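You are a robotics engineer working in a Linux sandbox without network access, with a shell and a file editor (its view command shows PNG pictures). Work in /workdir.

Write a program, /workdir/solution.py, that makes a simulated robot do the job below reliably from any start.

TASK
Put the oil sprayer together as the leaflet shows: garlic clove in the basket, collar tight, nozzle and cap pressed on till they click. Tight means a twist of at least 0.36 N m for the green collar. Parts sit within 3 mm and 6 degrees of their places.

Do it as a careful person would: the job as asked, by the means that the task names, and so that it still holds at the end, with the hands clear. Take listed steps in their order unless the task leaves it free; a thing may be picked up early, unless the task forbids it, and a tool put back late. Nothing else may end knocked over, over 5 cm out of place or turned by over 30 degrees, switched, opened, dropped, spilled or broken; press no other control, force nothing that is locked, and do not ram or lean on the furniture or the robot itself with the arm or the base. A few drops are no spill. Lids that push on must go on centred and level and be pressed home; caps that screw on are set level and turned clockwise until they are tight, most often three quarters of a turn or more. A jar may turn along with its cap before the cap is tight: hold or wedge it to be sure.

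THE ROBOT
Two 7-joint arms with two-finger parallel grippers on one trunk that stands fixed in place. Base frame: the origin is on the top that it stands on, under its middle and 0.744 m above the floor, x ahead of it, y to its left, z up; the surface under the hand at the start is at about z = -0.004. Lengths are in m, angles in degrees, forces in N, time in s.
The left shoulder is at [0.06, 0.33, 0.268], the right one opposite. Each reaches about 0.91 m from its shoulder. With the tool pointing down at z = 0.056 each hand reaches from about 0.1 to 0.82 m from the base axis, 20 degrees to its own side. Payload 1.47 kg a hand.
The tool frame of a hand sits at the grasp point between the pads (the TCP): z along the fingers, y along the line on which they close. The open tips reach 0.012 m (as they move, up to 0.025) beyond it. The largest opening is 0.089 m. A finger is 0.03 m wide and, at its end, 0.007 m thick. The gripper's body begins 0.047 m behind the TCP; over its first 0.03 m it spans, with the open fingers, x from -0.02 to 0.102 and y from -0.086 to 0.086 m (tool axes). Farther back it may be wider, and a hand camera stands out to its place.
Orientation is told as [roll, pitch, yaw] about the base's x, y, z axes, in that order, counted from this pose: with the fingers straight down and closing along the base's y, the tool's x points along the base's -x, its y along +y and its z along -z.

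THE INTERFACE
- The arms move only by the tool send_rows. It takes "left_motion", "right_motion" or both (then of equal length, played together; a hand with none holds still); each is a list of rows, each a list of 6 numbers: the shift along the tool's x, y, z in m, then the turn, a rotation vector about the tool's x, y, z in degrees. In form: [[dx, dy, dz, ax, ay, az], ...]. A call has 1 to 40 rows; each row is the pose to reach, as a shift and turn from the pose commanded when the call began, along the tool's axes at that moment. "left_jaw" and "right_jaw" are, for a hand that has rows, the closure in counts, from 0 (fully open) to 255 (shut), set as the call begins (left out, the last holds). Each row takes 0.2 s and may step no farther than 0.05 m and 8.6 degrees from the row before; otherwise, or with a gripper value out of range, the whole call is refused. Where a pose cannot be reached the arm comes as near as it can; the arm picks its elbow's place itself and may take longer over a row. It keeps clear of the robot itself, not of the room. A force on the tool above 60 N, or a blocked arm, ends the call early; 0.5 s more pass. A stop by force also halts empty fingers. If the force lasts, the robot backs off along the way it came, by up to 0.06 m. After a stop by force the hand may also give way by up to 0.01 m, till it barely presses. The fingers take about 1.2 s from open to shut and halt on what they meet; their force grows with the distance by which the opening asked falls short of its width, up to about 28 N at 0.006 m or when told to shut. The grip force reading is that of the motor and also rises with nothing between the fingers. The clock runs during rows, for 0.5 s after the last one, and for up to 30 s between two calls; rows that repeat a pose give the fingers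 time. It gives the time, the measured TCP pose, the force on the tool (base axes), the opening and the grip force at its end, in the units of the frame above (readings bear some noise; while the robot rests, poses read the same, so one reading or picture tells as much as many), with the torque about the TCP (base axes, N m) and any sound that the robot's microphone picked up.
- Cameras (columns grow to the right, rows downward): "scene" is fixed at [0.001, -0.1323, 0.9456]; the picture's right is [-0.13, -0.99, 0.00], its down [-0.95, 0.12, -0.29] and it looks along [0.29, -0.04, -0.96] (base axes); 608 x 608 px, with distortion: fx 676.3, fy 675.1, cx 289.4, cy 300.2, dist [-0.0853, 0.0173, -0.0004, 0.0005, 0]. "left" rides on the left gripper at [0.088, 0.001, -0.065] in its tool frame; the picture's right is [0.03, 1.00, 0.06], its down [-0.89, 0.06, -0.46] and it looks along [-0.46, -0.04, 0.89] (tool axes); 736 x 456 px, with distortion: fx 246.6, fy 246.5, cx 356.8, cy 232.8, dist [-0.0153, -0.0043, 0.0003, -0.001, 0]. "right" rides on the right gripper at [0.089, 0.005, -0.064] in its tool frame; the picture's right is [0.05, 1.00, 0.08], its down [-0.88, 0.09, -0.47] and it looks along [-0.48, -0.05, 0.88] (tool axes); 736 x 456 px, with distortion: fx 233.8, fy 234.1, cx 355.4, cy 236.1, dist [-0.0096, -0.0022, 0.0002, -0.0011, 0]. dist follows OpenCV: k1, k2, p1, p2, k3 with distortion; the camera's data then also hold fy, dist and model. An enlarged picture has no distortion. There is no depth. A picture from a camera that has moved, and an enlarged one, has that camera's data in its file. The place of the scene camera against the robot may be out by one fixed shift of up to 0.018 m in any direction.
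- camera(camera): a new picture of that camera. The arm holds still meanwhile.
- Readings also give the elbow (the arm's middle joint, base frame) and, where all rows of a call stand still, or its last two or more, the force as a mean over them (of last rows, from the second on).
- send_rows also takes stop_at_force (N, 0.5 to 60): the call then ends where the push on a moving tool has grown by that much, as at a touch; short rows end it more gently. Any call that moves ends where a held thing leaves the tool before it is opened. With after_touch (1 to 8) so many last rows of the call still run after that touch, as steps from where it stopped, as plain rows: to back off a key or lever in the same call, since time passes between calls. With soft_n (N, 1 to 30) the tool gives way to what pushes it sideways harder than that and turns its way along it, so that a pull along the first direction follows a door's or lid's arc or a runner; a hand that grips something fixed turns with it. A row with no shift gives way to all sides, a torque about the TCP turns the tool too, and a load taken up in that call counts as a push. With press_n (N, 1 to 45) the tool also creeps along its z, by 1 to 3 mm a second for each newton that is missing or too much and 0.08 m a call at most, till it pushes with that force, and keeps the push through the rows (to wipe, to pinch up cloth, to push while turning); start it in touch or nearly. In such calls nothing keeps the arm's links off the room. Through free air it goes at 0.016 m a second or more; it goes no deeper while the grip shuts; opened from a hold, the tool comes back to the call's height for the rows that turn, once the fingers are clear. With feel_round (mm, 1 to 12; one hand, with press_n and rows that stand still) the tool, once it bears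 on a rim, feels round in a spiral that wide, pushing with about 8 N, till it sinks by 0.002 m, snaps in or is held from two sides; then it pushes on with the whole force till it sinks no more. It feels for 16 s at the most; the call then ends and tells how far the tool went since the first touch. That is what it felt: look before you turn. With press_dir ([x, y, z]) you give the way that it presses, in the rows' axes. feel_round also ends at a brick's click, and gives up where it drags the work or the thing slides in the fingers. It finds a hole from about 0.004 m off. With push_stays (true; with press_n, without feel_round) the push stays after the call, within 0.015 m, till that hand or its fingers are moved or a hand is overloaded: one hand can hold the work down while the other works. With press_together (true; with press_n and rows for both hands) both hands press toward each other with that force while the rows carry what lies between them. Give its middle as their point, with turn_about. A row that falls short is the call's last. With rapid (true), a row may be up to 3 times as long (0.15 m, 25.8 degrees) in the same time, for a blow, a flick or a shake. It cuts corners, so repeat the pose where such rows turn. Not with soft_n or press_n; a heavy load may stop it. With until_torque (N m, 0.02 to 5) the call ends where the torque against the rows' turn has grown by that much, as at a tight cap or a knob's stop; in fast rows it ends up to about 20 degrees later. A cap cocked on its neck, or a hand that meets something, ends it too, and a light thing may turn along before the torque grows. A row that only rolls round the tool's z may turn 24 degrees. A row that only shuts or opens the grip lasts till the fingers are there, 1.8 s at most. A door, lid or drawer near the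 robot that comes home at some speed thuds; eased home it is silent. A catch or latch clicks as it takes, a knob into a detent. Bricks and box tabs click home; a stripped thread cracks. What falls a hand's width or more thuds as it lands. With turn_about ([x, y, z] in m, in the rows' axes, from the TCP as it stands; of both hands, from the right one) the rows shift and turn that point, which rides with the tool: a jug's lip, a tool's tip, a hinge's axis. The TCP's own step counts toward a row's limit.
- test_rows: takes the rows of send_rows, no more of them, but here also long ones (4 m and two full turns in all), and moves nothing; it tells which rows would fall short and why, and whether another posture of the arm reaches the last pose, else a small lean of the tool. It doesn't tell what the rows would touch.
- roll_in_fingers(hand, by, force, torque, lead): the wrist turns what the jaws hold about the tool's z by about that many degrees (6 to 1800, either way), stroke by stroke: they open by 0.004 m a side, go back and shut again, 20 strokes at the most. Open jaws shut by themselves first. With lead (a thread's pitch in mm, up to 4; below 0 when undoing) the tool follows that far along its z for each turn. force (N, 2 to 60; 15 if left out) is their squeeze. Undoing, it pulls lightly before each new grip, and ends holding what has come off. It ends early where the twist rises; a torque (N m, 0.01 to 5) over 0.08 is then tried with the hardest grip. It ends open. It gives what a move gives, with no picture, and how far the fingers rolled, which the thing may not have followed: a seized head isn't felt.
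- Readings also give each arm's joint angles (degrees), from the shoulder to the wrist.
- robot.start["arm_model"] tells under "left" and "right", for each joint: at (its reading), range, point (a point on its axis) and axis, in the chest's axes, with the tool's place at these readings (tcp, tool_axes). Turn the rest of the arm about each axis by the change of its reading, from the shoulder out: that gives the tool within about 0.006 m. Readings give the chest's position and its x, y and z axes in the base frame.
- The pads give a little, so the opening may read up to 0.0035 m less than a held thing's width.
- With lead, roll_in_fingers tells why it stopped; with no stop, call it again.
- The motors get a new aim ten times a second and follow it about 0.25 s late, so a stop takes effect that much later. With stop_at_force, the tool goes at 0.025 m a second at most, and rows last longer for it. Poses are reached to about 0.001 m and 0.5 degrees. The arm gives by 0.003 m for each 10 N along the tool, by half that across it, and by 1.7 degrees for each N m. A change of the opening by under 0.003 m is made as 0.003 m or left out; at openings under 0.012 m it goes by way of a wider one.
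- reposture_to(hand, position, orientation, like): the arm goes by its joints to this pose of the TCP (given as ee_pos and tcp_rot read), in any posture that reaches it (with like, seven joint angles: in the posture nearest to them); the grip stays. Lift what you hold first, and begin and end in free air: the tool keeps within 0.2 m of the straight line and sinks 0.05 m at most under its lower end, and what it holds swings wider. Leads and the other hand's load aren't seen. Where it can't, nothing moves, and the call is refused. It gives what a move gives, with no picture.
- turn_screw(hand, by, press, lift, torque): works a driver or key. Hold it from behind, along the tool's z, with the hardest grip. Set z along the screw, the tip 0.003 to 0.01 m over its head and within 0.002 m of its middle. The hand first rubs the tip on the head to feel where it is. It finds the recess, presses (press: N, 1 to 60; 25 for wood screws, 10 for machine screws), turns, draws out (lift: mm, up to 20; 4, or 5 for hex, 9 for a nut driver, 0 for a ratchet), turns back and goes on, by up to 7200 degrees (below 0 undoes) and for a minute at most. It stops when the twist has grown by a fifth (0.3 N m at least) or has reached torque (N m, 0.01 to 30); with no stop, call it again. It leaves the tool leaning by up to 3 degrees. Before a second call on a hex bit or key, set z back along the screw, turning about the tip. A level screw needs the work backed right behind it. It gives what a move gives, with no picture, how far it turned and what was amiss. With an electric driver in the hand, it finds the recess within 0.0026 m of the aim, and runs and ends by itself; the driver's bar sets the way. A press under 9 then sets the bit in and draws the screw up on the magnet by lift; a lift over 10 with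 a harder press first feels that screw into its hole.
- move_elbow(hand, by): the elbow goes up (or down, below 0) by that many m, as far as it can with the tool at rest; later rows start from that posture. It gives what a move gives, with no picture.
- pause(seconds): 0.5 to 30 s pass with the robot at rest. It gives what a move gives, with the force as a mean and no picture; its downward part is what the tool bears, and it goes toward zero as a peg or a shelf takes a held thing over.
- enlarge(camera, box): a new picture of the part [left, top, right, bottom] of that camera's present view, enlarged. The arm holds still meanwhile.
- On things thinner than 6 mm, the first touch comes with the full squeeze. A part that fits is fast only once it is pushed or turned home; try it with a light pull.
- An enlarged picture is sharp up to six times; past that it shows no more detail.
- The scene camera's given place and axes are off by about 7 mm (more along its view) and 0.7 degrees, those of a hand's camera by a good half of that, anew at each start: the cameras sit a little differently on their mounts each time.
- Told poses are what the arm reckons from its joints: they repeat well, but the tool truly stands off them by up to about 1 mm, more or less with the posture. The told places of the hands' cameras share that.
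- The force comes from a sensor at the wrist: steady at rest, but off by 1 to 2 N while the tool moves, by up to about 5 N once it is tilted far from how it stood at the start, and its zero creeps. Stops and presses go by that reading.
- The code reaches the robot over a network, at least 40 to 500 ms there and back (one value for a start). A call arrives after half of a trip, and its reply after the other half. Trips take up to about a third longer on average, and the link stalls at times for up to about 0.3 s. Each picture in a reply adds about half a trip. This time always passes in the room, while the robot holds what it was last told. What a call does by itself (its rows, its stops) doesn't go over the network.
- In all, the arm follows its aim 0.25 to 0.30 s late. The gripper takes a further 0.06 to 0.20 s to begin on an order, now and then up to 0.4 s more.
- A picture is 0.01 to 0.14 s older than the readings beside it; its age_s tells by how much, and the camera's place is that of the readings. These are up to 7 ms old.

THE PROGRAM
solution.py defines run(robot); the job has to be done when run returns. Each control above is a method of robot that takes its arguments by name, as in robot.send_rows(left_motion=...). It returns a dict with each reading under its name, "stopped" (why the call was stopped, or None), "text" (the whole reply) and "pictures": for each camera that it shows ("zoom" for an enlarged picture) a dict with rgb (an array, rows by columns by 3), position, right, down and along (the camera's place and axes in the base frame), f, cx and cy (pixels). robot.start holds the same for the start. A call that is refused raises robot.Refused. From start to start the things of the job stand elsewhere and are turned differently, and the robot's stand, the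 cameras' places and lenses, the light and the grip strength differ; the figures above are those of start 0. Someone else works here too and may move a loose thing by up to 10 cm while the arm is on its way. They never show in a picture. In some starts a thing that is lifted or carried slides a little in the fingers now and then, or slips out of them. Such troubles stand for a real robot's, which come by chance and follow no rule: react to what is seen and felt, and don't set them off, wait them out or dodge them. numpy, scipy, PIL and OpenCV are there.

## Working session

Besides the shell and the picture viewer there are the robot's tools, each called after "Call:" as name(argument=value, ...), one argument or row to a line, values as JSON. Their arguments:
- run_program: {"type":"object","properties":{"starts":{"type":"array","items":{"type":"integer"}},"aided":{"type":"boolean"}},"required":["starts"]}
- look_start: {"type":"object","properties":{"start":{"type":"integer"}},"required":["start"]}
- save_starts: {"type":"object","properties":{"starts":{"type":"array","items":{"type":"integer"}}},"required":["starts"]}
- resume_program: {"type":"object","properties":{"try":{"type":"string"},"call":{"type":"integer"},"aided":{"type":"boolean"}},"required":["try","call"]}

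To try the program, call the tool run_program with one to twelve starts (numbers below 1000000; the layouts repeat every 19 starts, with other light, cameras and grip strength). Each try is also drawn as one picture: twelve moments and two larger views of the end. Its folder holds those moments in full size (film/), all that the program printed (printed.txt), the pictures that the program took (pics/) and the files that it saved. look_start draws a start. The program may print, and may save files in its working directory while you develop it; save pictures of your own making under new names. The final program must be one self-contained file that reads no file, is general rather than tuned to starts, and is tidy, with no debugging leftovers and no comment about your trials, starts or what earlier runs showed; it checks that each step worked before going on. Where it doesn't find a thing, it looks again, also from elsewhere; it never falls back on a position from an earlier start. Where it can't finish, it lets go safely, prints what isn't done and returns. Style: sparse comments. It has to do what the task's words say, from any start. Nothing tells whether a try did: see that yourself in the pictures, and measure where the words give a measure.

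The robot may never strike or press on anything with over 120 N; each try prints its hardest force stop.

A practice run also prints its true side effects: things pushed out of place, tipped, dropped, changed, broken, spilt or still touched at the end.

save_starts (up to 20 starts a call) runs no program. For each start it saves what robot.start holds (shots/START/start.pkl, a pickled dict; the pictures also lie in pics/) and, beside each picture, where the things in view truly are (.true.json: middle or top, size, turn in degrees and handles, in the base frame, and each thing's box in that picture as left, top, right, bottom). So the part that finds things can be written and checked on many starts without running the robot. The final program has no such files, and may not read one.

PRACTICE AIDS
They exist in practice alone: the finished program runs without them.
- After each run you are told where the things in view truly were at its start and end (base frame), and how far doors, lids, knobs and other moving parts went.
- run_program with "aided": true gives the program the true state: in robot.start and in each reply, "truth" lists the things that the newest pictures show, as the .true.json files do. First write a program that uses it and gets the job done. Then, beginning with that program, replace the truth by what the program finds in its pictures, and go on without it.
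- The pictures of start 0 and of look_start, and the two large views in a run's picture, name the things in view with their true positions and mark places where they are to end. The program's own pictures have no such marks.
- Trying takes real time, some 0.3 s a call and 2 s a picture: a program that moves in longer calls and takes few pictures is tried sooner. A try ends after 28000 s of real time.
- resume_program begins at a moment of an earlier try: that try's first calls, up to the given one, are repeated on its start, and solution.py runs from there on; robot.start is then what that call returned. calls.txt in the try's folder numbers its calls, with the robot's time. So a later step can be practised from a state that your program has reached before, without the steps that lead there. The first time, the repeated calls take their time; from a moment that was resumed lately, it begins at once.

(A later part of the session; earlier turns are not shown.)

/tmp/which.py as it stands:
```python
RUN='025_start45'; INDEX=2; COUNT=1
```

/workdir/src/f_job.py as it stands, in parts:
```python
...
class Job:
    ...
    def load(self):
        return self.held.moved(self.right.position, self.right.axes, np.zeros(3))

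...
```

```bash
cd /workdir && cat src/a_motion.py src/b_view.py
```

```text
"""Assembles the oil sprayer: basket, clove, seal, pump, collar, nozzle and cap go onto the bottle.

The right hand finds the parts with its camera and fits them; the left hand holds the bottle
while the collar is screwed tight. Lengths are in m and angles in degrees unless noted.
"""
from collections import namedtuple
from contextlib import suppress
from itertools import cycle, islice, product

import cv2
import numpy as np
from scipy import ndimage
from scipy.spatial import cKDTree
from scipy.spatial.transform import Rotation

UP = np.array([0.0, 0.0, 1.0])
DOWN = np.diag([-1.0, 1.0, -1.0])
FULL_GAP = 0.0889
TRAVEL_Z = 0.23


class Failed(Exception):
    """A step did not work."""


class Lost(Failed):
    """The held part has left the fingers."""


def first(items):
    return items[0]


def wrap(angle):
    return (angle + 180) % 360 - 180


def unit(v):
    return v / np.maximum(np.linalg.norm(v, axis=-1, keepdims=True), 1e-12)


def bearing(v):
    return np.degrees(np.arctan2(v[1], v[0]))


def turn(axis, angle):
    return Rotation.from_euler(axis, angle, degrees=True).as_matrix()


def toward(heading):
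    return turn("z", heading)[:, 0]


def attitude(heading, pitch=0):
    """Tool axes with the camera's side toward heading; pitch swings the fingers to that side."""
    return turn("z", heading + 180) @ DOWN @ turn("y", pitch)


def angles_of(axes):
    return wrap(bearing(axes[:, 1]) + 90), np.degrees(np.arctan2(axes[2, 0], -axes[2, 2]))


def tip_reach(gap):
    """How far the fingertips stand beyond the TCP; they swing on a parallelogram."""
    return np.sqrt(0.055 ** 2 - (0.035465 - (FULL_GAP - gap) / 2) ** 2) - 0.030039


def hand_boxes(gap):
    """The hand as boxes in tool axes: x from, x to, |y| from, |y| to, and z at their front."""
    half, tip = gap / 2, tip_reach(gap)
    return np.array([[-0.015, 0.015, half, half + 0.007, tip],
                     [-0.015, 0.015, half, half + 0.014, tip - 0.008],
                     [-0.012, 0.012, 0, half + 0.030, tip - 0.038],
                     [-0.012, 0.012, 0, max(0.058, half + 0.042), -0.032],
                     [-0.021, 0.021, 0, 0.052, -0.045],
                     [-0.055, 0.000, 0, 0.025, -0.077],
                     [-0.032, 0.032, 0, 0.048, -0.077],
                     [0.000, 0.113, 0, 0.020, -0.058]])


def hand_depth(axes, gap):
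    """How far the hand reaches below its TCP."""
    boxes = hand_boxes(gap)
    return -np.min(boxes[:, :2] * axes[2, 0] + boxes[:, 4:] * axes[2, 2])


def hand_clearance(cloud, position, axes, gap):
    """Least distance from the points to the hand and wrist; below zero if some lie inside."""
    x, y, z = ((cloud - position) @ axes).T
    near = (np.abs(x - 0.03) < 0.11) & (np.abs(y) < 0.11) & (z < 0.05) & (z > -0.28)
    x, y, z, boxes = x[near, None], np.abs(y[near, None]), z[near, None], hand_boxes(gap)
    dx = np.maximum(np.maximum(boxes[:, 0] - x, x - boxes[:, 1]), 0)
    dy = np.maximum(np.maximum(boxes[:, 2] - y, y - boxes[:, 3]), 0)
    distance = np.sqrt((dx ** 2 + dy ** 2 + np.maximum(z - boxes[:, 4], 0) ** 2).min(1))
    return distance.min(initial=0.025) - 1e-4 * np.sum(distance == 0)


def fill_in(rows):
    """The rows, with more between those that lie too far apart."""
    filled = [np.zeros(6)]
    for row in rows:
        shift, twist = np.linalg.norm((row - filled[-1]).reshape(2, 3), axis=1)
        filled.extend(np.linspace(filled[-1], row, int(max(shift / 0.048, twist / 8.5)) + 2)[1:])
    return filled[1:]


class Chain:
    """Kinematics of one arm, used to choose among its postures."""

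    def __init__(self, model, chest):
        self.axis = unit(np.array(model["axis"], float))
        self.point = np.array(model["point"]) + chest
        self.tcp = np.array(model["tcp"]) + chest
        self.tool = np.array(model["tool_axes"]).T
        self.at = np.array(model["at"])
        self.low, self.high = np.array(model["range"], float).T

    def forward(self, q):
        turns = Rotation.from_rotvec(self.axis * np.radians(q - self.at)[:, None]).as_matrix()
        rot, shift, points, axes = np.eye(3), np.zeros(3), [], []
        for joint, point, axis in zip(turns, self.point, self.axis):
            points.append(rot @ point + shift)
            axes.append(rot @ axis)
            shift = shift + rot @ (point - joint @ point)
            rot = rot @ joint
        return rot @ self.tcp + shift, rot @ self.tool, np.array(points), np.array(axes)

    def solve(self, position, axes, seed, fixed):
        """Joint angles with one joint kept as seeded, and their least margin to the limits."""
        q = np.array(seed, float)
        for _ in range(80):
            at, tool, points, joint_axes = self.forward(q)
            error = np.r_[position - at, 0.2 * Rotation.from_matrix(axes @ tool.T).as_rotvec()]
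            if np.linalg.norm(error) < 3e-4:
                q[::2] = wrap(q[::2])
                return q, np.minimum(q - self.low, self.high - q).min()
            jac = np.vstack([np.cross(joint_axes, at - points).T, 0.2 * joint_axes.T])
            jac[:, fixed] = 0
            step = jac.T @ np.linalg.solve(jac @ jac.T + 1e-5 * np.eye(6), error)
            q += np.degrees(step * min(1, 0.2 / np.abs(step).max()))
        return q, -99.0


class Link:
    """Calls the robot and keeps its latest readings and the sounds heard."""

    def __init__(self, robot):
        self.robot = robot
        self.now = robot.start
        self.heard = []

    def call(self, name, **args):
        try:
            reply = getattr(self.robot, name)(**args)
        except self.robot.Refused as refusal:
            raise Failed(f"{name} was refused: {refusal}") from None
        if "right_ee_pos" in reply:
            self.now = reply
        if reply.get("heard"):
            self.heard.append(str(reply["heard"]))
        return reply


class Arm:
    """One arm, moved by poses in the base frame."""

    def __init__(self, link, side):
        start = link.robot.start
        self.link, self.side = link, side
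        self.chain = Chain(start["arm_model"][side], np.array(start["chest position"]))
        self.base = self.chain.point[0] * [1, 1, 0]
        self.held_gap = None
        self.shut = False
        self.zero = np.zeros(3)

    def read(self, name):
        return np.array(self.link.now[f"{self.side}_{name}"], float)

    @property
    def position(self):
        return self.read("ee_pos")

    @property
    def axes(self):
        return turn("xyz", self.read("tcp_rot")) @ DOWN

    @property
    def gap(self):
        return float(self.read("finger_gap"))

    @property
    def lowest(self):
        return self.position[2] - hand_depth(self.axes, self.gap)

    @property
    def force(self):
        return self.read("contact_force") - self.zero

    def tare(self):
        self.zero = self.read("contact_force")

    def row(self, position, axes):
        now = self.axes
        twist = Rotation.from_matrix(now.T @ axes).as_rotvec(degrees=True)
        return np.r_[now.T @ (position - self.position), twist]

    def send(self, rows, gap=None, **options):
        """Plays the rows and tells why they were stopped, if they were."""
        options[f"{self.side}_motion"] = np.asarray(rows, float).tolist()
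        if gap is not None:
            self.shut = gap == 0
            options[f"{self.side}_jaw"] = int(np.clip(255 * (1 - gap / FULL_GAP), 0, 255))
        stopped = self.link.call("send_rows", **options)["stopped"] or ""
        if self.held_gap and ("left the tool" in stopped or self.gap < 0.3 * self.held_gap):
            self.held_gap = None
            raise Lost("the part slipped out of the fingers")
        return "" if "left the tool" in stopped else stopped

    def jaws(self, gap):
        self.held_gap = None
        self.send([np.zeros(6)], gap=gap)

    def close(self, gap=0):
        self.jaws(gap)
        self.shut = True

    def move(self, position, axes=None, step=0.035, hold=0, **options):
        axes = self.axes if axes is None else axes
        for _ in range(3):
            row = self.row(position, axes)
            count = int(np.ceil(max(1, np.linalg.norm(row[:3]) / step, np.linalg.norm(row[3:]) / 8)))
            rows = [row * min(1, (i + 1) / count) for i in range(count + hold)]
            stopped = self.send(rows[:40], **options)
            if stopped or len(rows) <= 40:
                break
        return stopped

    def go(self, position, axes=None, **options):
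        """A move through free air that has to arrive."""
        axes = self.axes if axes is None else axes
        for _ in range(3):
            if self.move(position, axes, hold=1, **options):
                raise Failed(f"the {self.side} hand met something on its way")
            miss = self.row(position, axes)
            if np.linalg.norm(miss[:3]) < 0.004 and np.linalg.norm(miss[3:]) < 2:
                return
        raise Failed(f"the {self.side} hand fell short of its goal")

    def shift(self, by, **options):
        return self.move(self.position + by, **options)

    def reaches(self, *poses):
        rows = [self.row(*pose).tolist() for pose in poses]
        return "fall short" not in self.link.call("test_rows", **{f"{self.side}_motion": rows})["text"]

    def reposture(self, position, axes, like):
        roll_pitch_yaw = Rotation.from_matrix(axes @ DOWN).as_euler("xyz", degrees=True)
        if self.link.call("reposture_to", hand=self.side, position=position.tolist(),
                          orientation=roll_pitch_yaw.tolist(), like=like.tolist())["stopped"]:
            raise Failed(f"the {self.side} arm met something on its way")

    def pass_through(self, postures):
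        """Goes by the joints, in short steps, from the nearest of the postures on to the last."""
        postures = np.vstack([postures[:1]] + [np.linspace(a, b, int(np.abs(b - a).max() / 45) + 2)[1:]
                                               for a, b in zip(postures, postures[1:])])
        distances = np.abs(postures - self.read("joint angles")).max(1)
        for q in postures[distances.argmin() + (distances.min() < 15):]:
            self.reposture(*self.chain.forward(q)[:2], q)

    def posture(self, position, heading, pitch=0):
        """Joint angles with the elbow up, and their least margin to the limits."""
        az = bearing(position - self.base)
        return self.chain.solve(position, attitude(heading, pitch), [az, -30, 0, 150, 0, 60, wrap(az - heading)], 2)

    def wrist_angle(self, position, heading):
        """Roughly the last joint's angle from the middle of its range."""
        return wrap(heading - bearing(position - self.base))

    def radius(self, position):
        return np.linalg.norm((position - self.base)[..., :2], axis=-1)

    def suits(self, position, heading, pitch):
        """Whether the pose keeps the hand off the arm's own base, the joints in range and the wrist bent."""
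        axes = attitude(heading, pitch)
        if (abs(self.wrist_angle(position, heading)) > 145 or self.radius(position + axes @ [0.112, 0, -0.08]) < 0.105
                or self.radius(position + axes @ [0, 0, -0.1]) < 0.13):
            return False
        q, margin = self.posture(position, heading, pitch)
        wrist = self.chain.forward(q)[2][4]
        return margin > 4 and q[5] > 15 and abs(q[4]) < 100 and self.radius(wrist) > min(0.0055 * pitch, 0.23)

    def route(self, start, goal, step=0.035, least=1):
        """Points on a way that bends round the arm's own base, each with the share of its main leg done."""
        def outside(point):
            return point + (point - self.base) * [1, 1, 0] * max(0, 0.22 / self.radius(point) - 1)

        def leg(a, b, count=0):
            count = int(np.ceil(max(count, np.linalg.norm(b - a) / step)))
            return [(a + (b - a) * (i + 1) / count, (i + 1) / count) for i in range(count)]

        return ([(at, 0) for at, _ in leg(start, outside(start))]
                + [(outside(at), share) for at, share in leg(outside(start), outside(goal), least)]
                + [(at, 1) for at, _ in leg(outside(goal), goal)])

    def way(self, start, goal, heading, pitch):
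        """Poses from the start to the goal that turn the way that the wrist allows, and pitch far only in place."""
        heading0, pitch0 = angles_of(self.axes)
        sweep = (bearing(goal - self.base) + self.wrist_angle(goal, heading)
                 - bearing(start - self.base) - self.wrist_angle(start, heading0))
        early, late = (angle if angle < 35 else 0 for angle in (pitch0, pitch))
        route = self.route(start, goal, 0.02 if self.held_gap else 0.035, 1 + np.hypot(sweep, late - early) // 7.8)
        return ([(start, attitude(heading0, angle)) for angle in np.arange(pitch0, early, -7.5)]
                + [(at, attitude(heading0 + sweep * t, early + (late - early) * t)) for at, t in route]
                + [(goal, attitude(heading, angle)) for angle in np.r_[late:pitch:7.5, pitch]])

    def glide(self, position, heading, pitch=0, gap=None):
        poses = self.way(self.position, position, heading, pitch)
        for start in range(0, len(poses), 18):
            chunk = poses[start:start + 18]
            if self.send(fill_in(self.row(*pose) for pose in chunk), gap=gap):
                raise Failed(f"the {self.side} hand met something on its way")
            miss = self.row(*chunk[-1])
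            if np.linalg.norm(miss[:3]) > 0.004 or np.linalg.norm(miss[3:]) > 0.75:
                self.go(*chunk[-1])

    def rise(self, height):
        if self.position[2] < height - 0.002:
            self.move(np.r_[self.position[:2], height], step=0.02 if self.held_gap else 0.03, hold=1)

    def straighten(self):
        """Takes up the plain posture in the open air in front of the arm."""
        spot = self.base + [0.25, -0.22, 0.36]
        self.rise(0.38)
        self.reposture(spot, attitude(-90), self.posture(spot, -90)[0])

    def travel(self, position, heading, pitch=0, gap=None):
        self.rise(min(0.3, position[2]))
        q = self.read("joint angles")
        if not self.held_gap and (abs(q[2]) > 60 or abs(q[4]) > 100 or q[5] < 10):
            self.straighten()
        self.glide(position, heading, pitch, gap)
from a_motion import *

FAINT_EDGE = 0.1


def tone(rgb):
    return np.log(rgb.astype(np.float32) + 25)


class View:
    """An enlarged picture of a hand camera, with the hand's pose when it was taken."""

    def __init__(self, picture, position, axes, gap, mount):
        self.rgb = np.ascontiguousarray(picture["rgb"], np.uint8)
        self.f = float(picture["f"])
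        self.middle = np.array([picture["cx"], picture["cy"]]) - 0.5
        self.size = np.array(self.rgb.shape[1::-1])
        self.told = np.array(picture["position"]), np.column_stack([picture[k] for k in ("right", "down", "along")])
        self.hand = position, axes, gap
        self.fields = {}
        self.correct(mount)

    def correct(self, offset):
        """Sets the camera's place: the told one, shifted and turned (rad) in its own axes."""
        origin, axes = self.told
        self.offset = np.array(offset, float)
        self.origin = origin + axes @ offset[:3]
        self.axes = axes @ Rotation.from_rotvec(offset[3:]).as_matrix()

    def project(self, points):
        local = (points - self.origin) @ self.axes
        return self.middle + self.f * local[..., :2] / np.maximum(local[..., 2:], 1e-3)

    def rays(self, pixels):
        return unit(np.insert((pixels - self.middle) / self.f, 2, 1.0, axis=-1)) @ self.axes.T

    def past_fingers(self, points, margin=0.0006):
        """Whether the line of sight to each point is clear of the hand's own fingers."""
        position, axes, gap = self.hand
        eye, sight = (self.origin - position) @ axes, (points - self.origin) @ axes + 1e-9
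        half, tip = gap / 2, tip_reach(gap)
        clear = np.ones(points.shape[:-1], bool)
        for low, high in (([-0.015, half, tip - 0.05], [0.015, half + 0.007, tip]),
                          ([-0.015, half, tip - 0.05], [0.015, half + 0.014, tip - 0.008]),
                          ([-0.017, half, -0.06], [0.017, half + 0.034, tip - 0.036])):
            for mirror in (1, -1):
                a = ((np.array(low) - margin) * [1, mirror, 1] - eye) / sight
                b = ((np.array(high) + margin) * [1, mirror, 1] - eye) / sight
                enter, leave = np.minimum(a, b).max(-1), np.maximum(a, b).min(-1)
                clear &= (enter > leave) | (enter > 1)
        return clear

    def shows(self, points, margin=0.0006):
        pixels = self.project(points)
        return ((pixels > 2) & (pixels < self.size - 3)).all(-1) & self.past_fingers(points, margin)

    def open_mask(self):
        pixels = np.mgrid[0:self.size[0]:4, 0:self.size[1]:4].T + 1.5
        mask = self.shows(self.origin + self.rays(pixels), 0.0025).astype(np.uint8)
        return cv2.resize(mask, tuple(self.size), interpolation=cv2.INTER_NEAREST)

    def pixels_per_m(self, point):
        return self.f / max(0.03, (point - self.origin) @ self.axes[:, 2])

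    def edges(self, blur):
        """Edge directions as doubled angles (cos, sin), near unit length on edges, and where the view is open."""
        if blur not in self.fields:
            smooth = cv2.GaussianBlur(tone(self.rgb), (0, 0), blur)
            gx, gy = (cv2.Sobel(smooth, -1, *d, scale=np.hypot(blur, 1) * 0.31) for d in ((1, 0), (0, 1)))
            xx, yy, xy = (np.einsum("ijk,ijk->ij", a, b) for a, b in ((gx, gx), (gy, gy), (gx, gy)))
            strongest = cv2.dilate(xx + yy, np.ones((2 * int(blur) + 1,) * 2)) + FAINT_EDGE ** 2
            self.fields[blur] = np.dstack([xx - yy, 2 * xy, strongest]) * (self.open_mask() / strongest)[..., None]
        return self.fields[blur]

    def flatten(self, image, corner, cell, shape, flags=cv2.INTER_LINEAR):
        """The image laid on a level plane through corner; rows run along x, columns along y."""
        lens = np.array([[self.f, 0, self.middle[0]], [0, self.f, self.middle[1]], [0, 0, 1]])
        plane = np.column_stack([[0, cell, 0], [cell, 0, 0], corner - self.origin])
        return cv2.warpPerspective(image, lens @ self.axes.T @ plane, tuple(shape[::-1]),
                                   flags=flags | cv2.WARP_INVERSE_MAP)


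def sample(image, pixels):
    return cv2.remap(image, pixels.astype(np.float32), None, cv2.INTER_LINEAR, borderMode=cv2.BORDER_REPLICATE)


MOUNT_DOUBT = np.array([0.003, 0.003, 0.007, 0.007, 0.007, 0.007])
POSE_DOUBT = np.array([0.0004] * 3 + [0.001] * 3)


def calibrate(views):
    """Finds how the camera sits on its mount from features that several pictures share."""
    sift, found = cv2.SIFT_create(900, contrastThreshold=0.02), []
    for view in views:
        keys, looks = sift.detectAndCompute(cv2.cvtColor(view.rgb, cv2.COLOR_RGB2GRAY), view.open_mask())
        found.append((np.array([key.pt for key in keys]), looks))
    pairs, sights = [], []
    for i, j in zip(*np.triu_indices(len(views), 1)):
        if min(len(found[i][0]), len(found[j][0])) < 5:
            continue
        for best, second in cv2.BFMatcher().knnMatch(found[i][1], found[j][1], 2):
            if best.distance < 0.8 * second.distance:
                pairs.append((i, j))
                sights.append([views[v].rays(found[v][0][n]) @ views[v].axes
                               for v, n in ((i, best.queryIdx), (j, best.trainIdx))])
    pairs, sights = np.array(pairs), np.array(sights)
    told_origins, told_axes = (np.array([view.told[n] for view in views]) for n in (0, 1))

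    def offsets(x):
        return x[:6] * MOUNT_DOUBT + x[6:].reshape(-1, 6) * POSE_DOUBT

    def misses(x):
        offset = offsets(x)
        origins = told_origins + np.einsum("vij,vj->vi", told_axes, offset[:, :3])
        axes = told_axes @ Rotation.from_rotvec(offset[:, 3:]).as_matrix()
        a, b = np.einsum("nkij,nkj->kni", axes[pairs], sights)
        across = np.cross(a, b)
        base = origins[pairs[:, 1]] - origins[pairs[:, 0]]
        depth = np.sum(np.cross(base, b) * across, 1) / np.sum(across ** 2, 1)
        return np.sum(base * unit(across), 1), origins[pairs[:, 0]] + depth[:, None] * a

    x = np.zeros(6 + 6 * len(views))
    miss, points = misses(x)
    sane = (np.abs(miss) < 0.025) & (points[:, 2] > -0.04) & (points[:, 2] < 0.27)
    pairs, sights = pairs[sane], sights[sane]
    for spread in (0.008, 0.004, 0.002, 0.001, 0.0007, 0.0007):
        miss = misses(x)[0]
        jac = np.column_stack([misses(x + 0.01 * e)[0] - miss for e in np.eye(len(x))]) / 0.01
        weight = 0.5 / spread ** 2 / (1 + (miss / spread) ** 2) ** 2
        x -= np.linalg.solve((jac.T * weight) @ jac + np.eye(len(x)), jac.T @ (weight * miss) + x)
    for view, offset in zip(views, offsets(x)):
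        view.correct(offset)
    miss, points = misses(x)
    return x[:6] * MOUNT_DOUBT, points[np.abs(miss) < 0.001]


class Eye:
    """The camera on a hand."""

    def __init__(self, arm):
        picture = arm.link.robot.start["pictures"][arm.side]
        self.arm, self.mount = arm, np.zeros(6)
        self.first = View(picture, arm.position, arm.axes, arm.gap, self.mount)

    @property
    def place(self):
        """Where the camera sits in the tool's frame."""
        (position, axes, _), (origin, own_axes) = self.first.hand, self.first.told
        return axes.T @ (origin + own_axes @ self.mount[:3] - position)

    def picture(self, middle, zoom):
        arm, size = self.arm, self.first.size
        half = size / 2 / np.clip(zoom, 1.01, 6)
        middle = np.clip(middle, half, size - half)
        reply = arm.link.call("enlarge", camera=arm.side, box=[int(v) for v in (*middle - half, *middle + half)])
        return View(reply["pictures"]["zoom"], arm.position, arm.axes, arm.gap, self.mount)

    def overview(self):
        return self.picture(self.first.middle - [0, 0.13 * self.first.f], 400 / self.first.f)

    def look(self, point, span):
        """A picture that is span high at the point."""
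        position, axes, _ = self.first.hand
        point = position + axes @ self.arm.axes.T @ (point - self.arm.position)
        return self.picture(self.first.project(point), self.first.size[1] / span / self.first.pixels_per_m(point))
```

```bash
cd /workdir && cat src/c_part.py; ls runs | tail -15; cat dev/build.py
```

```text
from b_view import *

# Sections of the round parts as (radius, height) in mm: out along the foot, up the outside, down the inside.
SECTIONS = {
    "bottle": [(0, 0), (29, 0), (29, 90), (21, 102), (21, 118), (17.1, 118), (17.1, 4), (0, 4)],
    "basket": [(0, 0), (15.5, 0), (16.5, 1), (16.5, 104), (20.1, 104), (20.1, 107), (15.1, 107), (14, 106),
               (14, 2), (0, 2)],
    "clove": [(0, 0), (3, 1.2), (5.5, 4), (7.3, 8), (7.8, 12), (7.3, 16), (5.5, 20), (3, 22.8), (0, 24)],
    "seal": [(8.4, 0), (13.5, 0), (13.5, 6), (20.5, 6), (20.5, 11), (9.6, 11), (8.4, 9.8)],
    "pump": [(0, 0), (7, 0), (8, 1), (8, 40), (19.5, 40), (19.5, 42), (7.5, 42), (7.5, 56.2), (6.7, 57), (3, 57),
             (3, 70), (2, 71), (0, 71)],
    "collar": [(22, 0), (26, 0), (26, 24), (25, 25), (17.5, 25), (17.5, 31), (16.5, 32), (12.8, 32), (12.8, 25),
               (8.5, 25), (8.5, 21), (22, 21)],
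    "nozzle": [(3.2, 0), (8, 0), (8, 15.5), (6.5, 17), (0, 17), (0, 10), (3.2, 10)],
    "cap": [(18.5, 0), (21, 0), (21, 37), (19, 39), (0, 39), (0, 36), (18.5, 36)],
    "washer": [(4, 0), (10.8, 0), (10.8, 4.7), (4, 4.7)],
}
# Ranges of red over green, blue over green and lightness, in log steps from white.
COLOURS = {
    "bottle": [(-0.12, 0.14), (-0.5, -0.12), (-1.2, -0.4)],
    "basket": [(0.0, 0.32), (-0.4, 0.08), (-1.3, -0.2)],
    "clove": [(0.0, 0.14), (-0.3, -0.08), (-0.65, 0.0)],
    "seal": [(-0.7, -0.15), (0.2, 0.7), (-1.2, 0.0)],
    "pump": [(-0.06, 0.1), (-0.13, 0.08), (-0.7, 0.3)],
    "collar": [(-0.4, -0.04), (-0.6, -0.15), (-1.3, -0.5)],
    "nozzle": [(-0.4, 0.05), (-0.6, -0.16), (-1.3, -0.6)],
    "cap": [(-0.05, 0.32), (-0.4, 0.1), (-1.2, 0.2)],
    "washer": [(-0.05, 0.4), (-1.2, -0.25), (-1.0, 0.3)],
}


class Part:
    """A solid of revolution, with the place of its foot and the direction of its axis."""

    def __init__(self, name, scale=1.0, foot=np.zeros(3), axis=UP):
        self.name, self.scale, self.foot, self.axis = name, scale, np.array(foot), unit(np.array(axis))
        self.section = np.array(SECTIONS[name]) * 0.001 * scale
        self.radius, self.height = self.section.max(0)
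        self.sides = np.roll(self.section, -1, 0) - self.section
        self.normals = unit(self.sides[:, ::-1] * [1, -1])
        self.middle = self.foot + self.axis * self.height / 2
        self.top = self.foot + self.axis * self.height
        self.tilt = np.degrees(np.arccos(np.clip(self.axis[2], -1, 1)))
        self.lowest = self.foot[2] + np.min(self.section @ [-np.hypot(*self.axis[:2]), self.axis[2]])
        self.highest = self.foot[2] + np.max(self.section @ [np.hypot(*self.axis[:2]), self.axis[2]])
        self.sole = self.foot if self.tilt < 25 else np.r_[self.middle[:2], self.lowest]

    def moved(self, shift, rotation=np.eye(3), pivot=None, growth=1.0):
        pivot = self.middle if pivot is None else pivot
        foot = pivot + shift + growth * rotation @ (self.foot - pivot)
        return Part(self.name, self.scale * growth, foot, rotation @ self.axis)

    def frame(self, eye):
        across = unit(np.cross(self.axis, eye - self.foot + [1e-7, 2e-7, 0]))
        return np.column_stack([np.cross(across, self.axis), across, self.axis])

    def hides(self, points, eye):
        """Whether the part lies between each point and the eye."""
        frame = self.frame(eye)
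        (x, y, z), (dx, dy, dz) = ((points - self.foot) @ frame).T[..., None], ((eye - points) @ frame).T[..., None]
        nr, nz = self.normals.T
        level = np.sum(self.normals * self.section, 1) - nz * z
        a = nr ** 2 * (dx ** 2 + dy ** 2) - (nz * dz) ** 2 + 1e-15
        b = nr ** 2 * (x * dx + y * dy) + level * nz * dz
        root = np.sqrt(np.maximum(b ** 2 - a * (nr ** 2 * (x ** 2 + y ** 2) - level ** 2), 0))
        t = np.array([-b - root, -b + root]) / a
        r, h = np.hypot(x + t * dx, y + t * dy) - self.section[:, 0], z + t * dz - self.section[:, 1]
        along = (r * self.sides[:, 0] + h * self.sides[:, 1]) / np.sum(self.sides ** 2, 1)
        return ((t > 0) & (t < 1) & (along >= 0) & (along <= 1) & (np.abs(r * nr + h * nz) < 1e-6)).any((0, 2))

    def rings(self, section, spacing):
        """Points round each (radius, height): the ring's number, the angle (rad), and the point in own axes."""
        counts = np.ceil(2 * np.pi * np.maximum(section[:, 0] - 0.0005, 0) / spacing).astype(int)
        ring = np.repeat(np.arange(len(section)), counts)
        angle = 2 * np.pi * (np.arange(len(ring)) + 0.5) / counts[ring]
        return ring, angle, revolve(section[ring], angle)

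    def outline(self, eye, spacing, others=()):
        """Points on the edges seen from the eye, with their directions and weights."""
        frame = self.frame(eye)
        ex, _, ez = (eye - self.foot) @ frame
        before, (r, z) = np.roll(self.normals, 1, 0), self.section.T
        ring, angle, points = self.rings(self.section + 5e-5 * (before + self.normals), spacing)
        faces = [n[ring, 0] * (ex * np.cos(angle) - r[ring]) + n[ring, 1] * (ez - z[ring]) > 0
                 for n in (before, self.normals)]
        sharp = np.sum(before * self.normals, 1) < 0.8
        weights = np.where(faces[0] != faces[1], 1.0, 0.4 * sharp[ring] * faces[0])
        directions = np.column_stack([-np.sin(angle), np.cos(angle), 0 * angle])
        cos = (r - self.normals[:, 1] * (ez - z) / (self.normals[:, 0] + 1e-9)) / ex
        counts = np.round(np.linalg.norm(self.sides, axis=1) / spacing).astype(int)
        counts *= 2 * ((np.abs(cos) < 1) & (self.normals[:, 0] > 0))
        side = np.repeat(np.arange(len(r)), counts)
        number = np.arange(len(side))
        angle = np.arccos(cos[side]) * (-1) ** number
        share = (number % counts[side] + 0.5) / counts[side]
        flanks = self.section[side] + self.sides[side] * share[:, None] + 5e-5 * self.normals[side]
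        points = self.foot + np.vstack([points, revolve(flanks, angle)]) @ frame.T
        directions = np.vstack([directions, revolve(unit(self.sides[side]), angle)]) @ frame.T
        sight = points - eye
        apparent = np.linalg.norm(np.cross(directions, sight), axis=1) / np.sum(sight ** 2, 1)
        weights = np.r_[weights, np.ones(len(side))] * apparent * np.linalg.norm(self.middle - eye)
        for part in (self, *others):
            weights[weights > 0] *= ~part.hides(points[weights > 0], eye)
        return points[weights > 0], directions[weights > 0], weights[weights > 0] * spacing

    def skin(self, spacing):
        """Points spread over the surface."""
        lengths = np.r_[0, np.cumsum(np.linalg.norm(self.sides, axis=1))]
        steps = np.arange(spacing / 2, lengths[-1], spacing)
        side = np.searchsorted(lengths, steps) - 1
        section = self.section[side] + unit(self.sides[side]) * (steps - lengths[side])[:, None]
        return self.foot + self.rings(section + 5e-5 * self.normals[side], spacing)[2] @ self.frame(UP).T


def revolve(section, angle):
    return np.column_stack([section[:, 0] * np.cos(angle), section[:, 0] * np.sin(angle), section[:, 1]])


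def picture_normals(view, points, directions):
    return unit(view.project(points + 1e-4 * directions) - view.project(points))[:, ::-1] * [1, -1]


def edge_pull(view, points, directions, reach):
    """For each point: how far off (px) the picture's edges within reach (m) lie, and how clear they are."""
    zoom = view.pixels_per_m(points.mean(0))
    reach, blur = max(0.7, reach * zoom), max(0.7, 0.00018 * zoom)
    normals = picture_normals(view, points, directions)
    steps = np.arange(-int(3 * reach + 3 * blur), int(3 * reach + 3 * blur) + 1)
    lines = view.project(points)[:, None] + steps[:, None] * normals[:, None]
    aside = normals[:, None, ::-1] * [1, -1] * max(0.7, 0.0003 * zoom)
    profile = np.mean([tone(sample(view.rgb, lines + n * aside)) for n in range(-2, 3)], 0)
    slope = np.linalg.norm(ndimage.gaussian_filter1d(profile, blur, 1, order=1), axis=2) * 2.5 * np.hypot(blur, 1)
    left, middle, right = slope[:, :-2], slope[:, 1:-1], slope[:, 2:]
    peak = (middle > left) & (middle >= right)
    place = steps[1:-1] + np.where(peak, 0.5 * (right - left) / np.maximum(2 * middle - left - right, 1e-9), 0)
    pull = peak * middle ** 3 / (middle ** 2.5 + FAINT_EDGE ** 2.5) * np.exp(-0.5 * (place / reach) ** 2)
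    total = pull.sum(1) + 1e-9
    return np.sum(pull * place, 1) / total, total / (total + 0.15), normals


def fit(part, views, freedoms, pivot=None, others=(), reach=0.0015):
    """Draws the part onto the pictures' edges.

    Each freedom is a likely size of change: shift, turn about the pivot (rad) and growth.
    """
    pivot = part.foot if pivot is None else pivot
    freedoms, x, now = np.array(freedoms, float), np.zeros(len(freedoms)), part
    for spread in np.r_[np.geomspace(reach, 0.0004, 8), 0.0004, 0.0004]:
        normal, rhs = np.eye(len(x)), -x
        for view in views:
            points, directions, weights = now.outline(view.origin, 0.0015, others)
            seen = view.shows(points, 0.001)
            if seen.sum() < 8:
                continue
            points, weights = points[seen], weights[seen]
            offset, clear, normals = edge_pull(view, points, directions[seen], spread)
            arms = points - pivot - x @ freedoms[:, :3]
            motion = freedoms[:, None, :3] + np.cross(freedoms[:, None, 3:6], arms) + freedoms[:, None, 6:] * arms
            jac = np.sum((view.project(points + 0.01 * motion) - view.project(points)) * normals, 2) / 0.01
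            doubt = np.hypot(0.4, 0.00025 * view.pixels_per_m(now.middle))
            trust = clear * weights / 0.015 / doubt ** 2
            normal, rhs = normal + (jac * trust) @ jac.T, rhs + jac @ (trust * offset)
        x = x + np.linalg.solve(normal, rhs)
        change = x @ freedoms
        now = part.moved(change[:3], Rotation.from_rotvec(change[3:6]).as_matrix(), pivot, 1 + change[6])
    return now


def freedoms(shift, tilt=(0, 0, 0), growth=0.003, axes=np.eye(3)):
    """Independent changes along and about the given axes; tilt is in degrees."""
    basis = np.eye(7)
    basis[:3, :3] = basis[3:6, 3:6] = axes.T
    return basis * np.r_[shift, np.radians(tilt), growth][:, None]


def match(part, views, shifts, others=(), cell=0.002, spacing=0.0015):
    """How well the part's outline follows the pictures' edges after each of the shifts."""
    agreement, length, whole = np.zeros(len(shifts)), np.zeros(len(shifts)), 1e-9
    extent = np.linalg.norm(shifts, axis=1).max() + part.radius + part.height / 2
    for view in views:
        zoom = view.pixels_per_m(part.middle)
        if (np.abs(view.project(part.middle) - view.size / 2) > view.size / 2 + zoom * extent / 2).any():
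            continue
        points, directions, weights = part.outline(view.origin, spacing, others)
        if len(points) < 5:
            continue
        nx, ny = picture_normals(view, points, directions).T
        x, y, z = (np.float32((points - view.origin) @ axis)[:, None] + np.float32(shifts @ axis)
                   for axis in view.axes.T)
        scale = view.f / np.maximum(z, 0.01)
        blur = float(2 ** np.clip(np.round(np.log2(0.4 * cell * zoom)), 0, 2) * 1.2)
        field = cv2.remap(view.edges(blur), x * scale + float(view.middle[0]), y * scale + float(view.middle[1]),
                          cv2.INTER_LINEAR)
        agreement += (weights * (nx * nx - ny * ny)) @ field[..., 0] + (weights * 2 * nx * ny) @ field[..., 1]
        length += weights @ field[..., 2]
        whole = max(whole, weights.sum())
    return agreement / (length + whole * min(1.0, 0.15 * len(views)))


def grid(reach, cell, axes=np.eye(3)[:2]):
    steps = np.arange(-round(reach / cell), round(reach / cell)) * cell
    return (steps[:, None, None] * axes[0] + steps[:, None] * axes[1]).reshape(-1, 3)


def shades(rgb):
    return tone(rgb) @ [[1, 0, 1 / 3], [-1, -1, 1 / 3], [0, 1, 1 / 3]]


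def colour(part, views, others=()):
    skin, tones = part.skin(part.radius / 4), [np.zeros((1, 3))]
    for view in views:
        seen = skin[view.shows(skin)]
        for other in (part, *others):
            seen = seen[~other.hides(seen, view.origin)]
        if len(seen):
            tones.append(sample(view.rgb, view.project(seen)[None])[0])
    return np.median(shades(np.vstack(tones)), 0)


def roughness(part, views):
    """How clearly close pictures show edges on the part's top, which is plain; its other end is not."""
    radii = part.section[part.section[:, 1] == part.height, 0]
    radii = np.arange(1.2 * radii.min() + 0.001, radii.max() - 0.0018, 0.001)
    points = part.top + part.rings(np.column_stack([radii, 0 * radii]), 0.001)[2] @ part.frame(UP).T
    facing = [view for view in views
              if len(points) and view.pixels_per_m(part.top) > 2400 and unit(view.origin - part.top) @ part.axis > 0.25]
    edges = [np.hypot(*sample(view.edges(2.4), view.project(points)[None]).T[:2]) for view in facing]
    return np.mean([np.percentile(edge, 90) for edge in edges] or [0])
040_start117
040_start119
040_start99
041_start120
041_start121
041_start122
041_start123
041_start124
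041_start125
041_start126
041_start127
041_start128
041_start129
041_start130
041_start131
import re,sys,glob
def build():
    out=[]
    for f in sorted(glob.glob('/workdir/src/[a-z]_*.py')):
        out.append(re.sub(r'^from [a-z]_\w+ import \*\n+','',open(f).read()).rstrip('\n'))
    return '\n\n\n'.join(out)+'\n'
def clean(s):
    s=re.sub(r'\n *self\.note\(.*\)(?=\n)','',s).replace('    def note(self, *args):\n        pass\n\n','')
    for a,b in (('def run(robot, job_class=Job):','def run(robot):'),('job_class(robot)','Job(robot)'),
                ('for clearance, grip in islice','for _, grip in islice'),('clearance, goal = next(','_, goal = next(')):
        assert a in s,a; s=s.replace(a,b)
    assert '.note(' not in s
    return s
if __name__=='__main__':
    s=build()
    if len(sys.argv)>1: s+='\n\n'+open('/workdir/dev/wrap.py').read()+''.join('\n'+open(f).read() for f in sys.argv[2:])
    else: s=clean(s)
    compile(s,'solution.py','exec')
    open('/workdir/solution.py','w').write(s); print(s.count('\n'),'lines')
```

```bash
cd /workdir && ls runs/041_start128 | head; cat runs/041_start128/printed.txt; ls runs/041_start128/film; ls runs/041_start128/pics | wc -l
```

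```text
calls.txt
film
film.png
pics
printed.txt
solution.py
Trouble: the pump is no longer where it was.
Trouble: the part slipped out of the fingers.
Trouble: the part slipped out of the fingers.
Trouble: the part slipped out of the fingers.
Trouble: the part slipped out of the fingers.
Trouble: the cap was not found.
Trouble: the cap was not found.
Trouble: the cap was not found.
Trouble: the cap was not found.
Trouble: the cap was not found.
Trouble: the cap was not found.
Trouble: the cap was not found.
Trouble: the cap was not found.
Trouble: the cap was not found.
Not done: cap fitted
00_0s.png
01_35s.png
02_120s.png
03_171s.png
04_241s.png
05_449s.png
06_637s.png
07_967s.png
08_1130s.png
09_1349s.png
10_1667s.png
11_1888s.png
600
```

View /workdir/runs/041_start128/film.png

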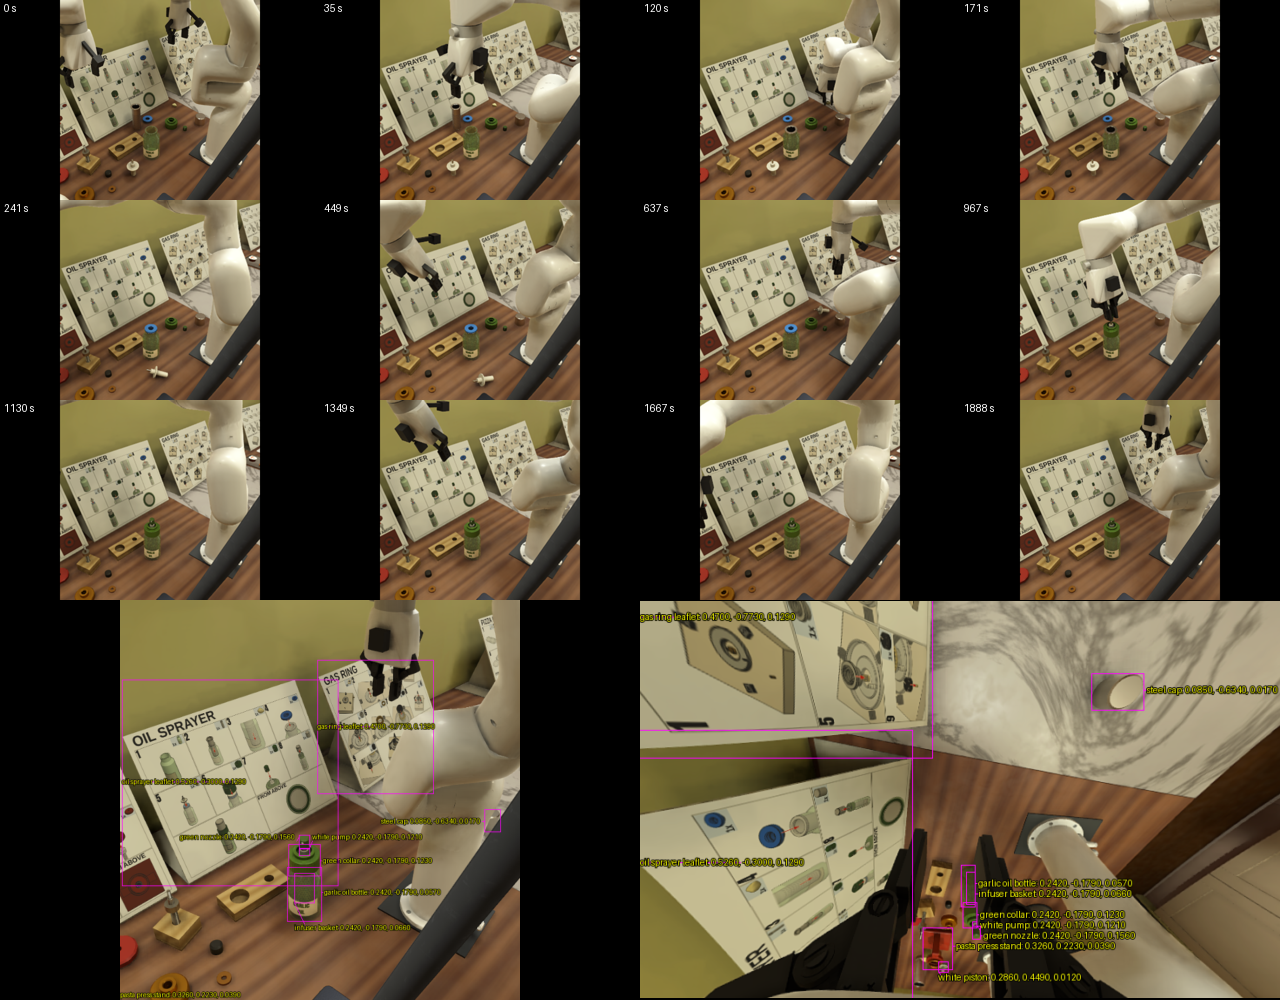

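```bash
cd /workdir && grep -n "Lost" src/*.py; python - <<'E'
import json,glob,collections
d=collections.defaultdict(list)
for f in glob.glob('shots/*/pics/*.true.json')+glob.glob('shots/*/*.true.json'):
    t=json.load(open(f))
    t=t if isinstance(t,list) else t.get('things',t)
    for o in t:
        p=o.get('middle') or o.get('top')
        if p and (p[1]<-0.6 or p[0]<0.12): d[o['name']].append(p+list(o.get('size',[0,0,0])))
import numpy as np
for k,v in d.items():
    v=np.array(v);print(k,len(v),v.min(0).round(2),v.max(0).round(2))
E
cat dev/wrap.py | head -80; cat dev/res.py
```

```text
src/a_motion.py:26:class Lost(Failed):
src/a_motion.py:216:            raise Lost("the part slipped out of the fingers")
import pickle,time,sys,traceback,warnings; warnings.simplefilter('ignore')
np.set_printoptions(precision=4,suppress=True,linewidth=200)
FULL=dict(zip(('garlic oil bottle','infuser basket','peeled garlic clove','blue seal','white pump','green collar','green nozzle','steel cap'),STEPS))
def brief(r,h='right'):
    std=('stopped','text','clock','truth','pictures','chest position','chest axes','stops so far')
    ex={k[:60]:str(v)[:200] for k,v in r.items() if k not in std and not k.startswith(('left_','right_','stopped in')) and 'joints allow' not in k}
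    f=lambda v,m=1,d=1:' '.join(f'{x*m:.{d}f}' for x in v)
    st=(r['stopped'] or '').split('; the commanded')[0].replace('the force on the tool changed by as much as was asked','touch').replace('stopped in ','').replace('the torque grew by the amount asked','TQ').replace(' (right hand)','')
    return f"{r['clock']} {h[0]} [{f(r[h+'_ee_pos'],1000)}] [{f(r[h+'_tcp_rot'])}] F[{f(r[h+'_contact_force'])}] T[{f(r[h+'_wrist_torque'],1,2)}] g{r[h+'_finger_gap']*1000:.1f} q[{f(r[h+'_joint angles'],1,0)}] {st} {ex or ''}"
Link0=Link
class Link(Link0):
    n=0; watch=None
    def __init__(s,robot):
        super().__init__(robot); s.truth={}; s.up(robot.start); s.log=open('log.txt','w'); s.t0=time.time()
    def up(s,r):
        for t in r.get('truth',[]): s.truth[FULL.get(t['name'],t['name'])]=t
    def call(s,name,**a):
        t1=time.time()
        if s.n>1500 or t1-s.t0>4500: raise RuntimeError('budget')
        try: r=super().call(name,**a)
        except Failed as e: print('REFUSED',e,file=s.log,flush=True); raise
        s.n+=1; s.up(r)
        h='left' if 'left_motion' in a or a.get('hand')=='left' else 'right'
        t=s.truth.get(s.watch)
        print(s.n,'(%.1f)'%(time.time()-t1),name[:4],brief(r,h) if 'right_ee_pos' in r else r['text'][:150].replace('\n',' ') if name=='test_rows' else '','%s %s y%s t%s'%(s.watch,' '.join('%.0f'%(x*1000) for x in t['centre']),t['yaw'],t['tilt']) if t else '',file=s.log,flush=True)
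        return r
Eye0=Eye
class Eye(Eye0):
    shots=[]
    def picture(s,middle,zoom):
        v=super().picture(middle,zoom); L=s.arm.link
        o,A=v.told; pic=dict(position=o,right=A[:,0],down=A[:,1],along=A[:,2],f=v.f,cx=v.middle[0]+.5,cy=v.middle[1]+.5)
        s.shots.append(dict(tag='%s %s'%(L.watch,sys._getframe(2).f_code.co_name),n=L.n,p=v.hand[0],R=v.hand[1],gap=v.hand[2],truth=dict(L.truth),pic=pic,mount=s.mount))
        return v
def mm(v): return '['+' '.join('%.1f'%(x*1000) for x in np.ravel(v))+']'
class DevJob(Job):
    scenes=[]
    def say(s,*a): print('#',s.link.n,*a,file=s.link.log,flush=True); print(s.link.n,'%ds'%(time.time()-s.link.t0),*a,file=NOTES,flush=True)
    def err(s,p):
        t=s.link.truth.get(p.name); A=turn('z',angles_of(s.right.axes)[0])
        return '%s k%.3f tilt %.1f'%(p.name,p.scale,p.tilt)+(' (%s) err%s'%(t['tilt'],mm((p.middle-t['centre'])@A)) if t else ' at'+mm(p.middle))
    def note(s,kind,*a):
        o=[]
        for i,x in enumerate(a):
            if isinstance(x,Part): o.append(s.err(x) if not i else 'moved'+mm((a[0].top-x.top)@turn('z',angles_of(s.right.axes)[0])))
            elif isinstance(x,Option): o.append('%s h%.0f p%.0f g%.0f s%.0f%s'%(mm(x.position),wrap(x.heading),x.pitch,x.gap*1e3,x.swing,' D'*x.direct))
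            elif isinstance(x,float): o.append('%.4g'%x)
            else: o.append(str(x))
        s.say(kind,*o)
    def persist(s,step,*a):
        s.link.watch=a[0] if a else 'collar' if 'tight' in step.__name__ else 'bottle'
        def wrapped(*a):
            s.say('STEP',step.__name__,*a); s.scenes.append((s.link.n,step.__name__,a,s.dump()))
            try: return step(*a)
            except Failed as e: s.say('TROUBLE',e); raise
        super().persist(wrapped,*a)
    def dump(s):
        d=dict(vars(s.scene)); d['stack']=list(d['stack']); d['parts']={n:(p.name,p.scale,p.foot,p.axis) for n,p in d['parts'].items()}; d['mount']=s.eye.mount; d['guesses']={n:[(p.name,p.scale,p.foot,p.axis) for p in g] for n,g in d['guesses'].items()}; return d
    def survey(s):
        super().survey(); T=s.link.truth
        s.say('SURVEY table %.4f k %.3f'%(s.scene.table,s.scene.scale),'true %.4f %.3f'%(T['bottle']['foot_top_z'][0],max(T['bottle']['size'])/.118) if 'bottle' in T else '','missing',[n for n in STEPS if n not in s.scene.parts],*[s.err(p) for p in s.scene.parts.values() if p.name in T and p.name not in s.scene.stack[1:] and (np.linalg.norm(p.middle-T[p.name]['centre'])>.003 or not standing(p))])
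    def result(s):
        T=s.link.truth
        if 'bottle' not in T: return s.say('END',s.link.heard,s.link.now['clock'])
        b=T['bottle']; k=max(b['size'])/.118; o=[]
        for n in list(STEPS)[1:]:
            t=T[n]; e=np.r_[np.subtract(t['centre'],b['centre'])[:2],t['foot_top_z'][0]-b['foot_top_z'][0]-k*.001*dict(collar=108,clove=16).get(n,STEPS[n].seat)]
            o.append('%s%s t%s%s'%(n[:3],mm(e),t['tilt'],' BAD' if np.linalg.norm(e)>(.012 if n=='clove' else .0028) or (n!='clove' and t['tilt']>4) else ''))
        s.say('END',*o,s.link.heard,s.link.now['clock'])
run0=run
def run(robot):
    global NOTES
    NOTES=open('notes.txt','w'); J=[]
    def make(robot): J.append(DevJob(robot)); return J[0]
    try: run0(robot,make); J[0].result()
    except Exception: print(traceback.format_exc(),file=NOTES,flush=True)
    finally:
        pickle.dump((Eye.shots,{k:v for k,v in robot.start.items() if k!='pictures'},{k:v for k,v in robot.start['pictures']['right'].items() if k!='rgb'}),open('out.pkl','wb'))
        pickle.dump(DevJob.scenes,open('scenes.pkl','wb')); print(' '*3000)
# res.py RUN INDEX COUNT [extra files]: builds a resume program; without INDEX lists the steps
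import sys,pickle,os
S=pickle.load(open('/workdir/runs/%s/scenes.pkl'%sys.argv[1],'rb'))
if len(sys.argv)<3: print(*['%d:%s %s@%d'%(i,s[1],''.join(s[2]),s[0]) for i,s in enumerate(S)],sep=' | ')
else:
    open('/tmp/which.py','w').write('RUN=%r; INDEX=%s; COUNT=%s\n'%tuple(sys.argv[1:4]))
    os.system('python /workdir/dev/build.py dev /workdir/dev/x_resume.py /tmp/which.py '+' '.join(sys.argv[4:])); print('call',S[int(sys.argv[2])][:3])
```

```bash
cd /workdir && ls runs/041_start128/pics | tail -3; grep -n "left the tool\|slip" runs/041_start128/calls.txt | head; head -5 runs/041_start128/calls.txt; wc -l runs/041_start128/calls.txt; python - <<'E'
import pickle
s=pickle.load(open('shots/0/start.pkl','rb'))
print(s['arm_model']['right']['range'])
E
```

```text
952_zoom.png
954_zoom.json
954_zoom.png
1 1.6 s reposture_to
2 3.2 s reposture_to
3 4.8 s reposture_to
4 6.2 s send_rows
5 8.8 s reposture_to
897 runs/041_start128/calls.txt
[[-175.0, 175.0], [-116.0, 118.0], [-175.0, 175.0], [-3.0, 181.0], [-175.0, 175.0], [-95.0, 178.0], [-175.0, 175.0]]
```

```bash
cd /workdir && ls shots/0 shots/0/pics 2>/dev/null; python - <<'E'
import json,glob,collections
import numpy as np
fs=glob.glob('shots/*/**/*.true.json',recursive=True); print(len(fs))
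t=json.load(open(fs[0])); print(str(t)[:600])
d=collections.defaultdict(list)
for f in fs:
    t=json.load(open(f))
    t=t if isinstance(t,list) else t.get('things',t)
    for o in t:
        p=o.get('centre')
        if p and (p[1]<-0.6 or p[0]<0.12): d[o['name']].append(p+list(o.get('size',[0,0,0])))
for k,v in d.items():
    v=np.array(v);print(k,len(v),v.min(0).round(2),v.max(0).round(2))
E
cat dev/x_resume.py; ls dev
```

```text
shots/0:
pics
start.pkl

shots/0/pics:
000_left.json
000_left.png
000_left.true.json
000_right.json
000_right.png
000_right.true.json
000_scene.json
000_scene.png
000_scene.true.json
120
{'time_s': 0.0, 'things': [{'name': 'garlic oil bottle', 'centre': [0.235, -0.237, 0.052], 'size': [0.054, 0.054, 0.11], 'yaw': 99.0, 'tilt': 0, 'foot_top_z': [-0.004, 0.107], 'box': [343, 316, 387, 370]}, {'name': 'infuser basket', 'centre': [0.28, -0.062, 0.046], 'size': [0.038, 0.038, 0.1], 'yaw': 75.0, 'tilt': 0, 'foot_top_z': [-0.004, 0.096], 'box': [219, 351, 252, 393]}, {'name': 'peeled garlic clove', 'centre': [0.27, -0.316, 0.003], 'size': [0.022, 0.015, 0.013], 'yaw': -24.0, 'tilt': 0, 'foot_top_z': [-0.004, 0.01], 'box': [391, 298, 402, 313]}, {'name': 'blue seal', 'centre': [0.295,
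gas ring leaflet 30 [ 0.46 -0.83  0.12  0.39  0.18  0.25] [ 0.61 -0.64  0.14  0.44  0.2   0.28]
def resumed(robot,run,index):
    """DevJob in the state of scenes.pkl[index] of an earlier run"""
    global NOTES
    NOTES=open('notes.txt','w'); d='/workdir/runs/'+run
    _,st,c0=pickle.load(open(d+'/out.pkl','rb')); st=dict(st); st['pictures']={'right':dict(c0,rgb=np.zeros((456,736,3),np.uint8))}
    class R:
        start=st; Refused=robot.Refused
        def __getattr__(s,k): return getattr(robot,k)
    job=DevJob(R()); job.link.call('pause',seconds=0.5)
    n,step,a,sc=pickle.load(open(d+'/scenes.pkl','rb'))[index]
    job.eye.mount=sc.pop('mount'); vars(job.scene).update(sc); job.scene.parts={k:Part(*v) for k,v in sc['parts'].items()}
    job.link.n=n+1; job.scene.guesses={k:[Part(*v) for v in g] for k,g in sc.get('guesses',{}).items()}
    steps=list(job.plan()); i=[j for j,s in enumerate(steps) if s[1].__name__==step and s[2:]==a][0]
    return job,steps[i:],st,c0
def run(robot):
    job,steps,st,c0=resumed(robot,RUN,INDEX)
    try:
        for s in steps[:COUNT]: job.persist(*s[1:])
        job.withdraw(); job.result()
    except Exception: print(traceback.format_exc(),file=NOTES,flush=True)
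    finally:
        pickle.dump((Eye.shots,{k:v for k,v in st.items() if k!='pictures'},c0),open('out.pkl','wb'))
        pickle.dump(DevJob.scenes,open('scenes.pkl','wb')); print(' '*3000)
FRESH=()
_resumed=resumed
def resumed(*a):
    r=_resumed(*a)
    if FRESH:
        for n in FRESH: r[0].scene.guesses[n]=[]
        r[0].survey()
    return r
__pycache__
a_motion_old.py
aided1.py
build.py
cache
data.py
ed.py
final_v1.py
layouts.py
leftreach.py
lg.sh
lib0.py
mont.py
nt.sh
ortho.py
plot.py
res.py
starts.py
sum.sh
t1.py
tri.py
wrap.py
x_drop.py
x_head.py
x_resume.py
x_seal.py
x_seal2.py
x_via.py
```

```bash
cd /workdir && python - <<'E'
import glob,json,numpy as np
from PIL import Image
ims=[]
for s in (120,123,126,128,130,131):
    fs=sorted(glob.glob(f'runs/041_start{s}/pics/*_zoom.png'))
    ims+= [Image.open(fs[1]).resize((490,304))]
W=Image.new('RGB',(490*3,304*2))
for i,m in enumerate(ims): W.paste(m,(490*(i%3),304*(i//3)))
W.save('/tmp/m.png')
E
```

```text
(no output)
```

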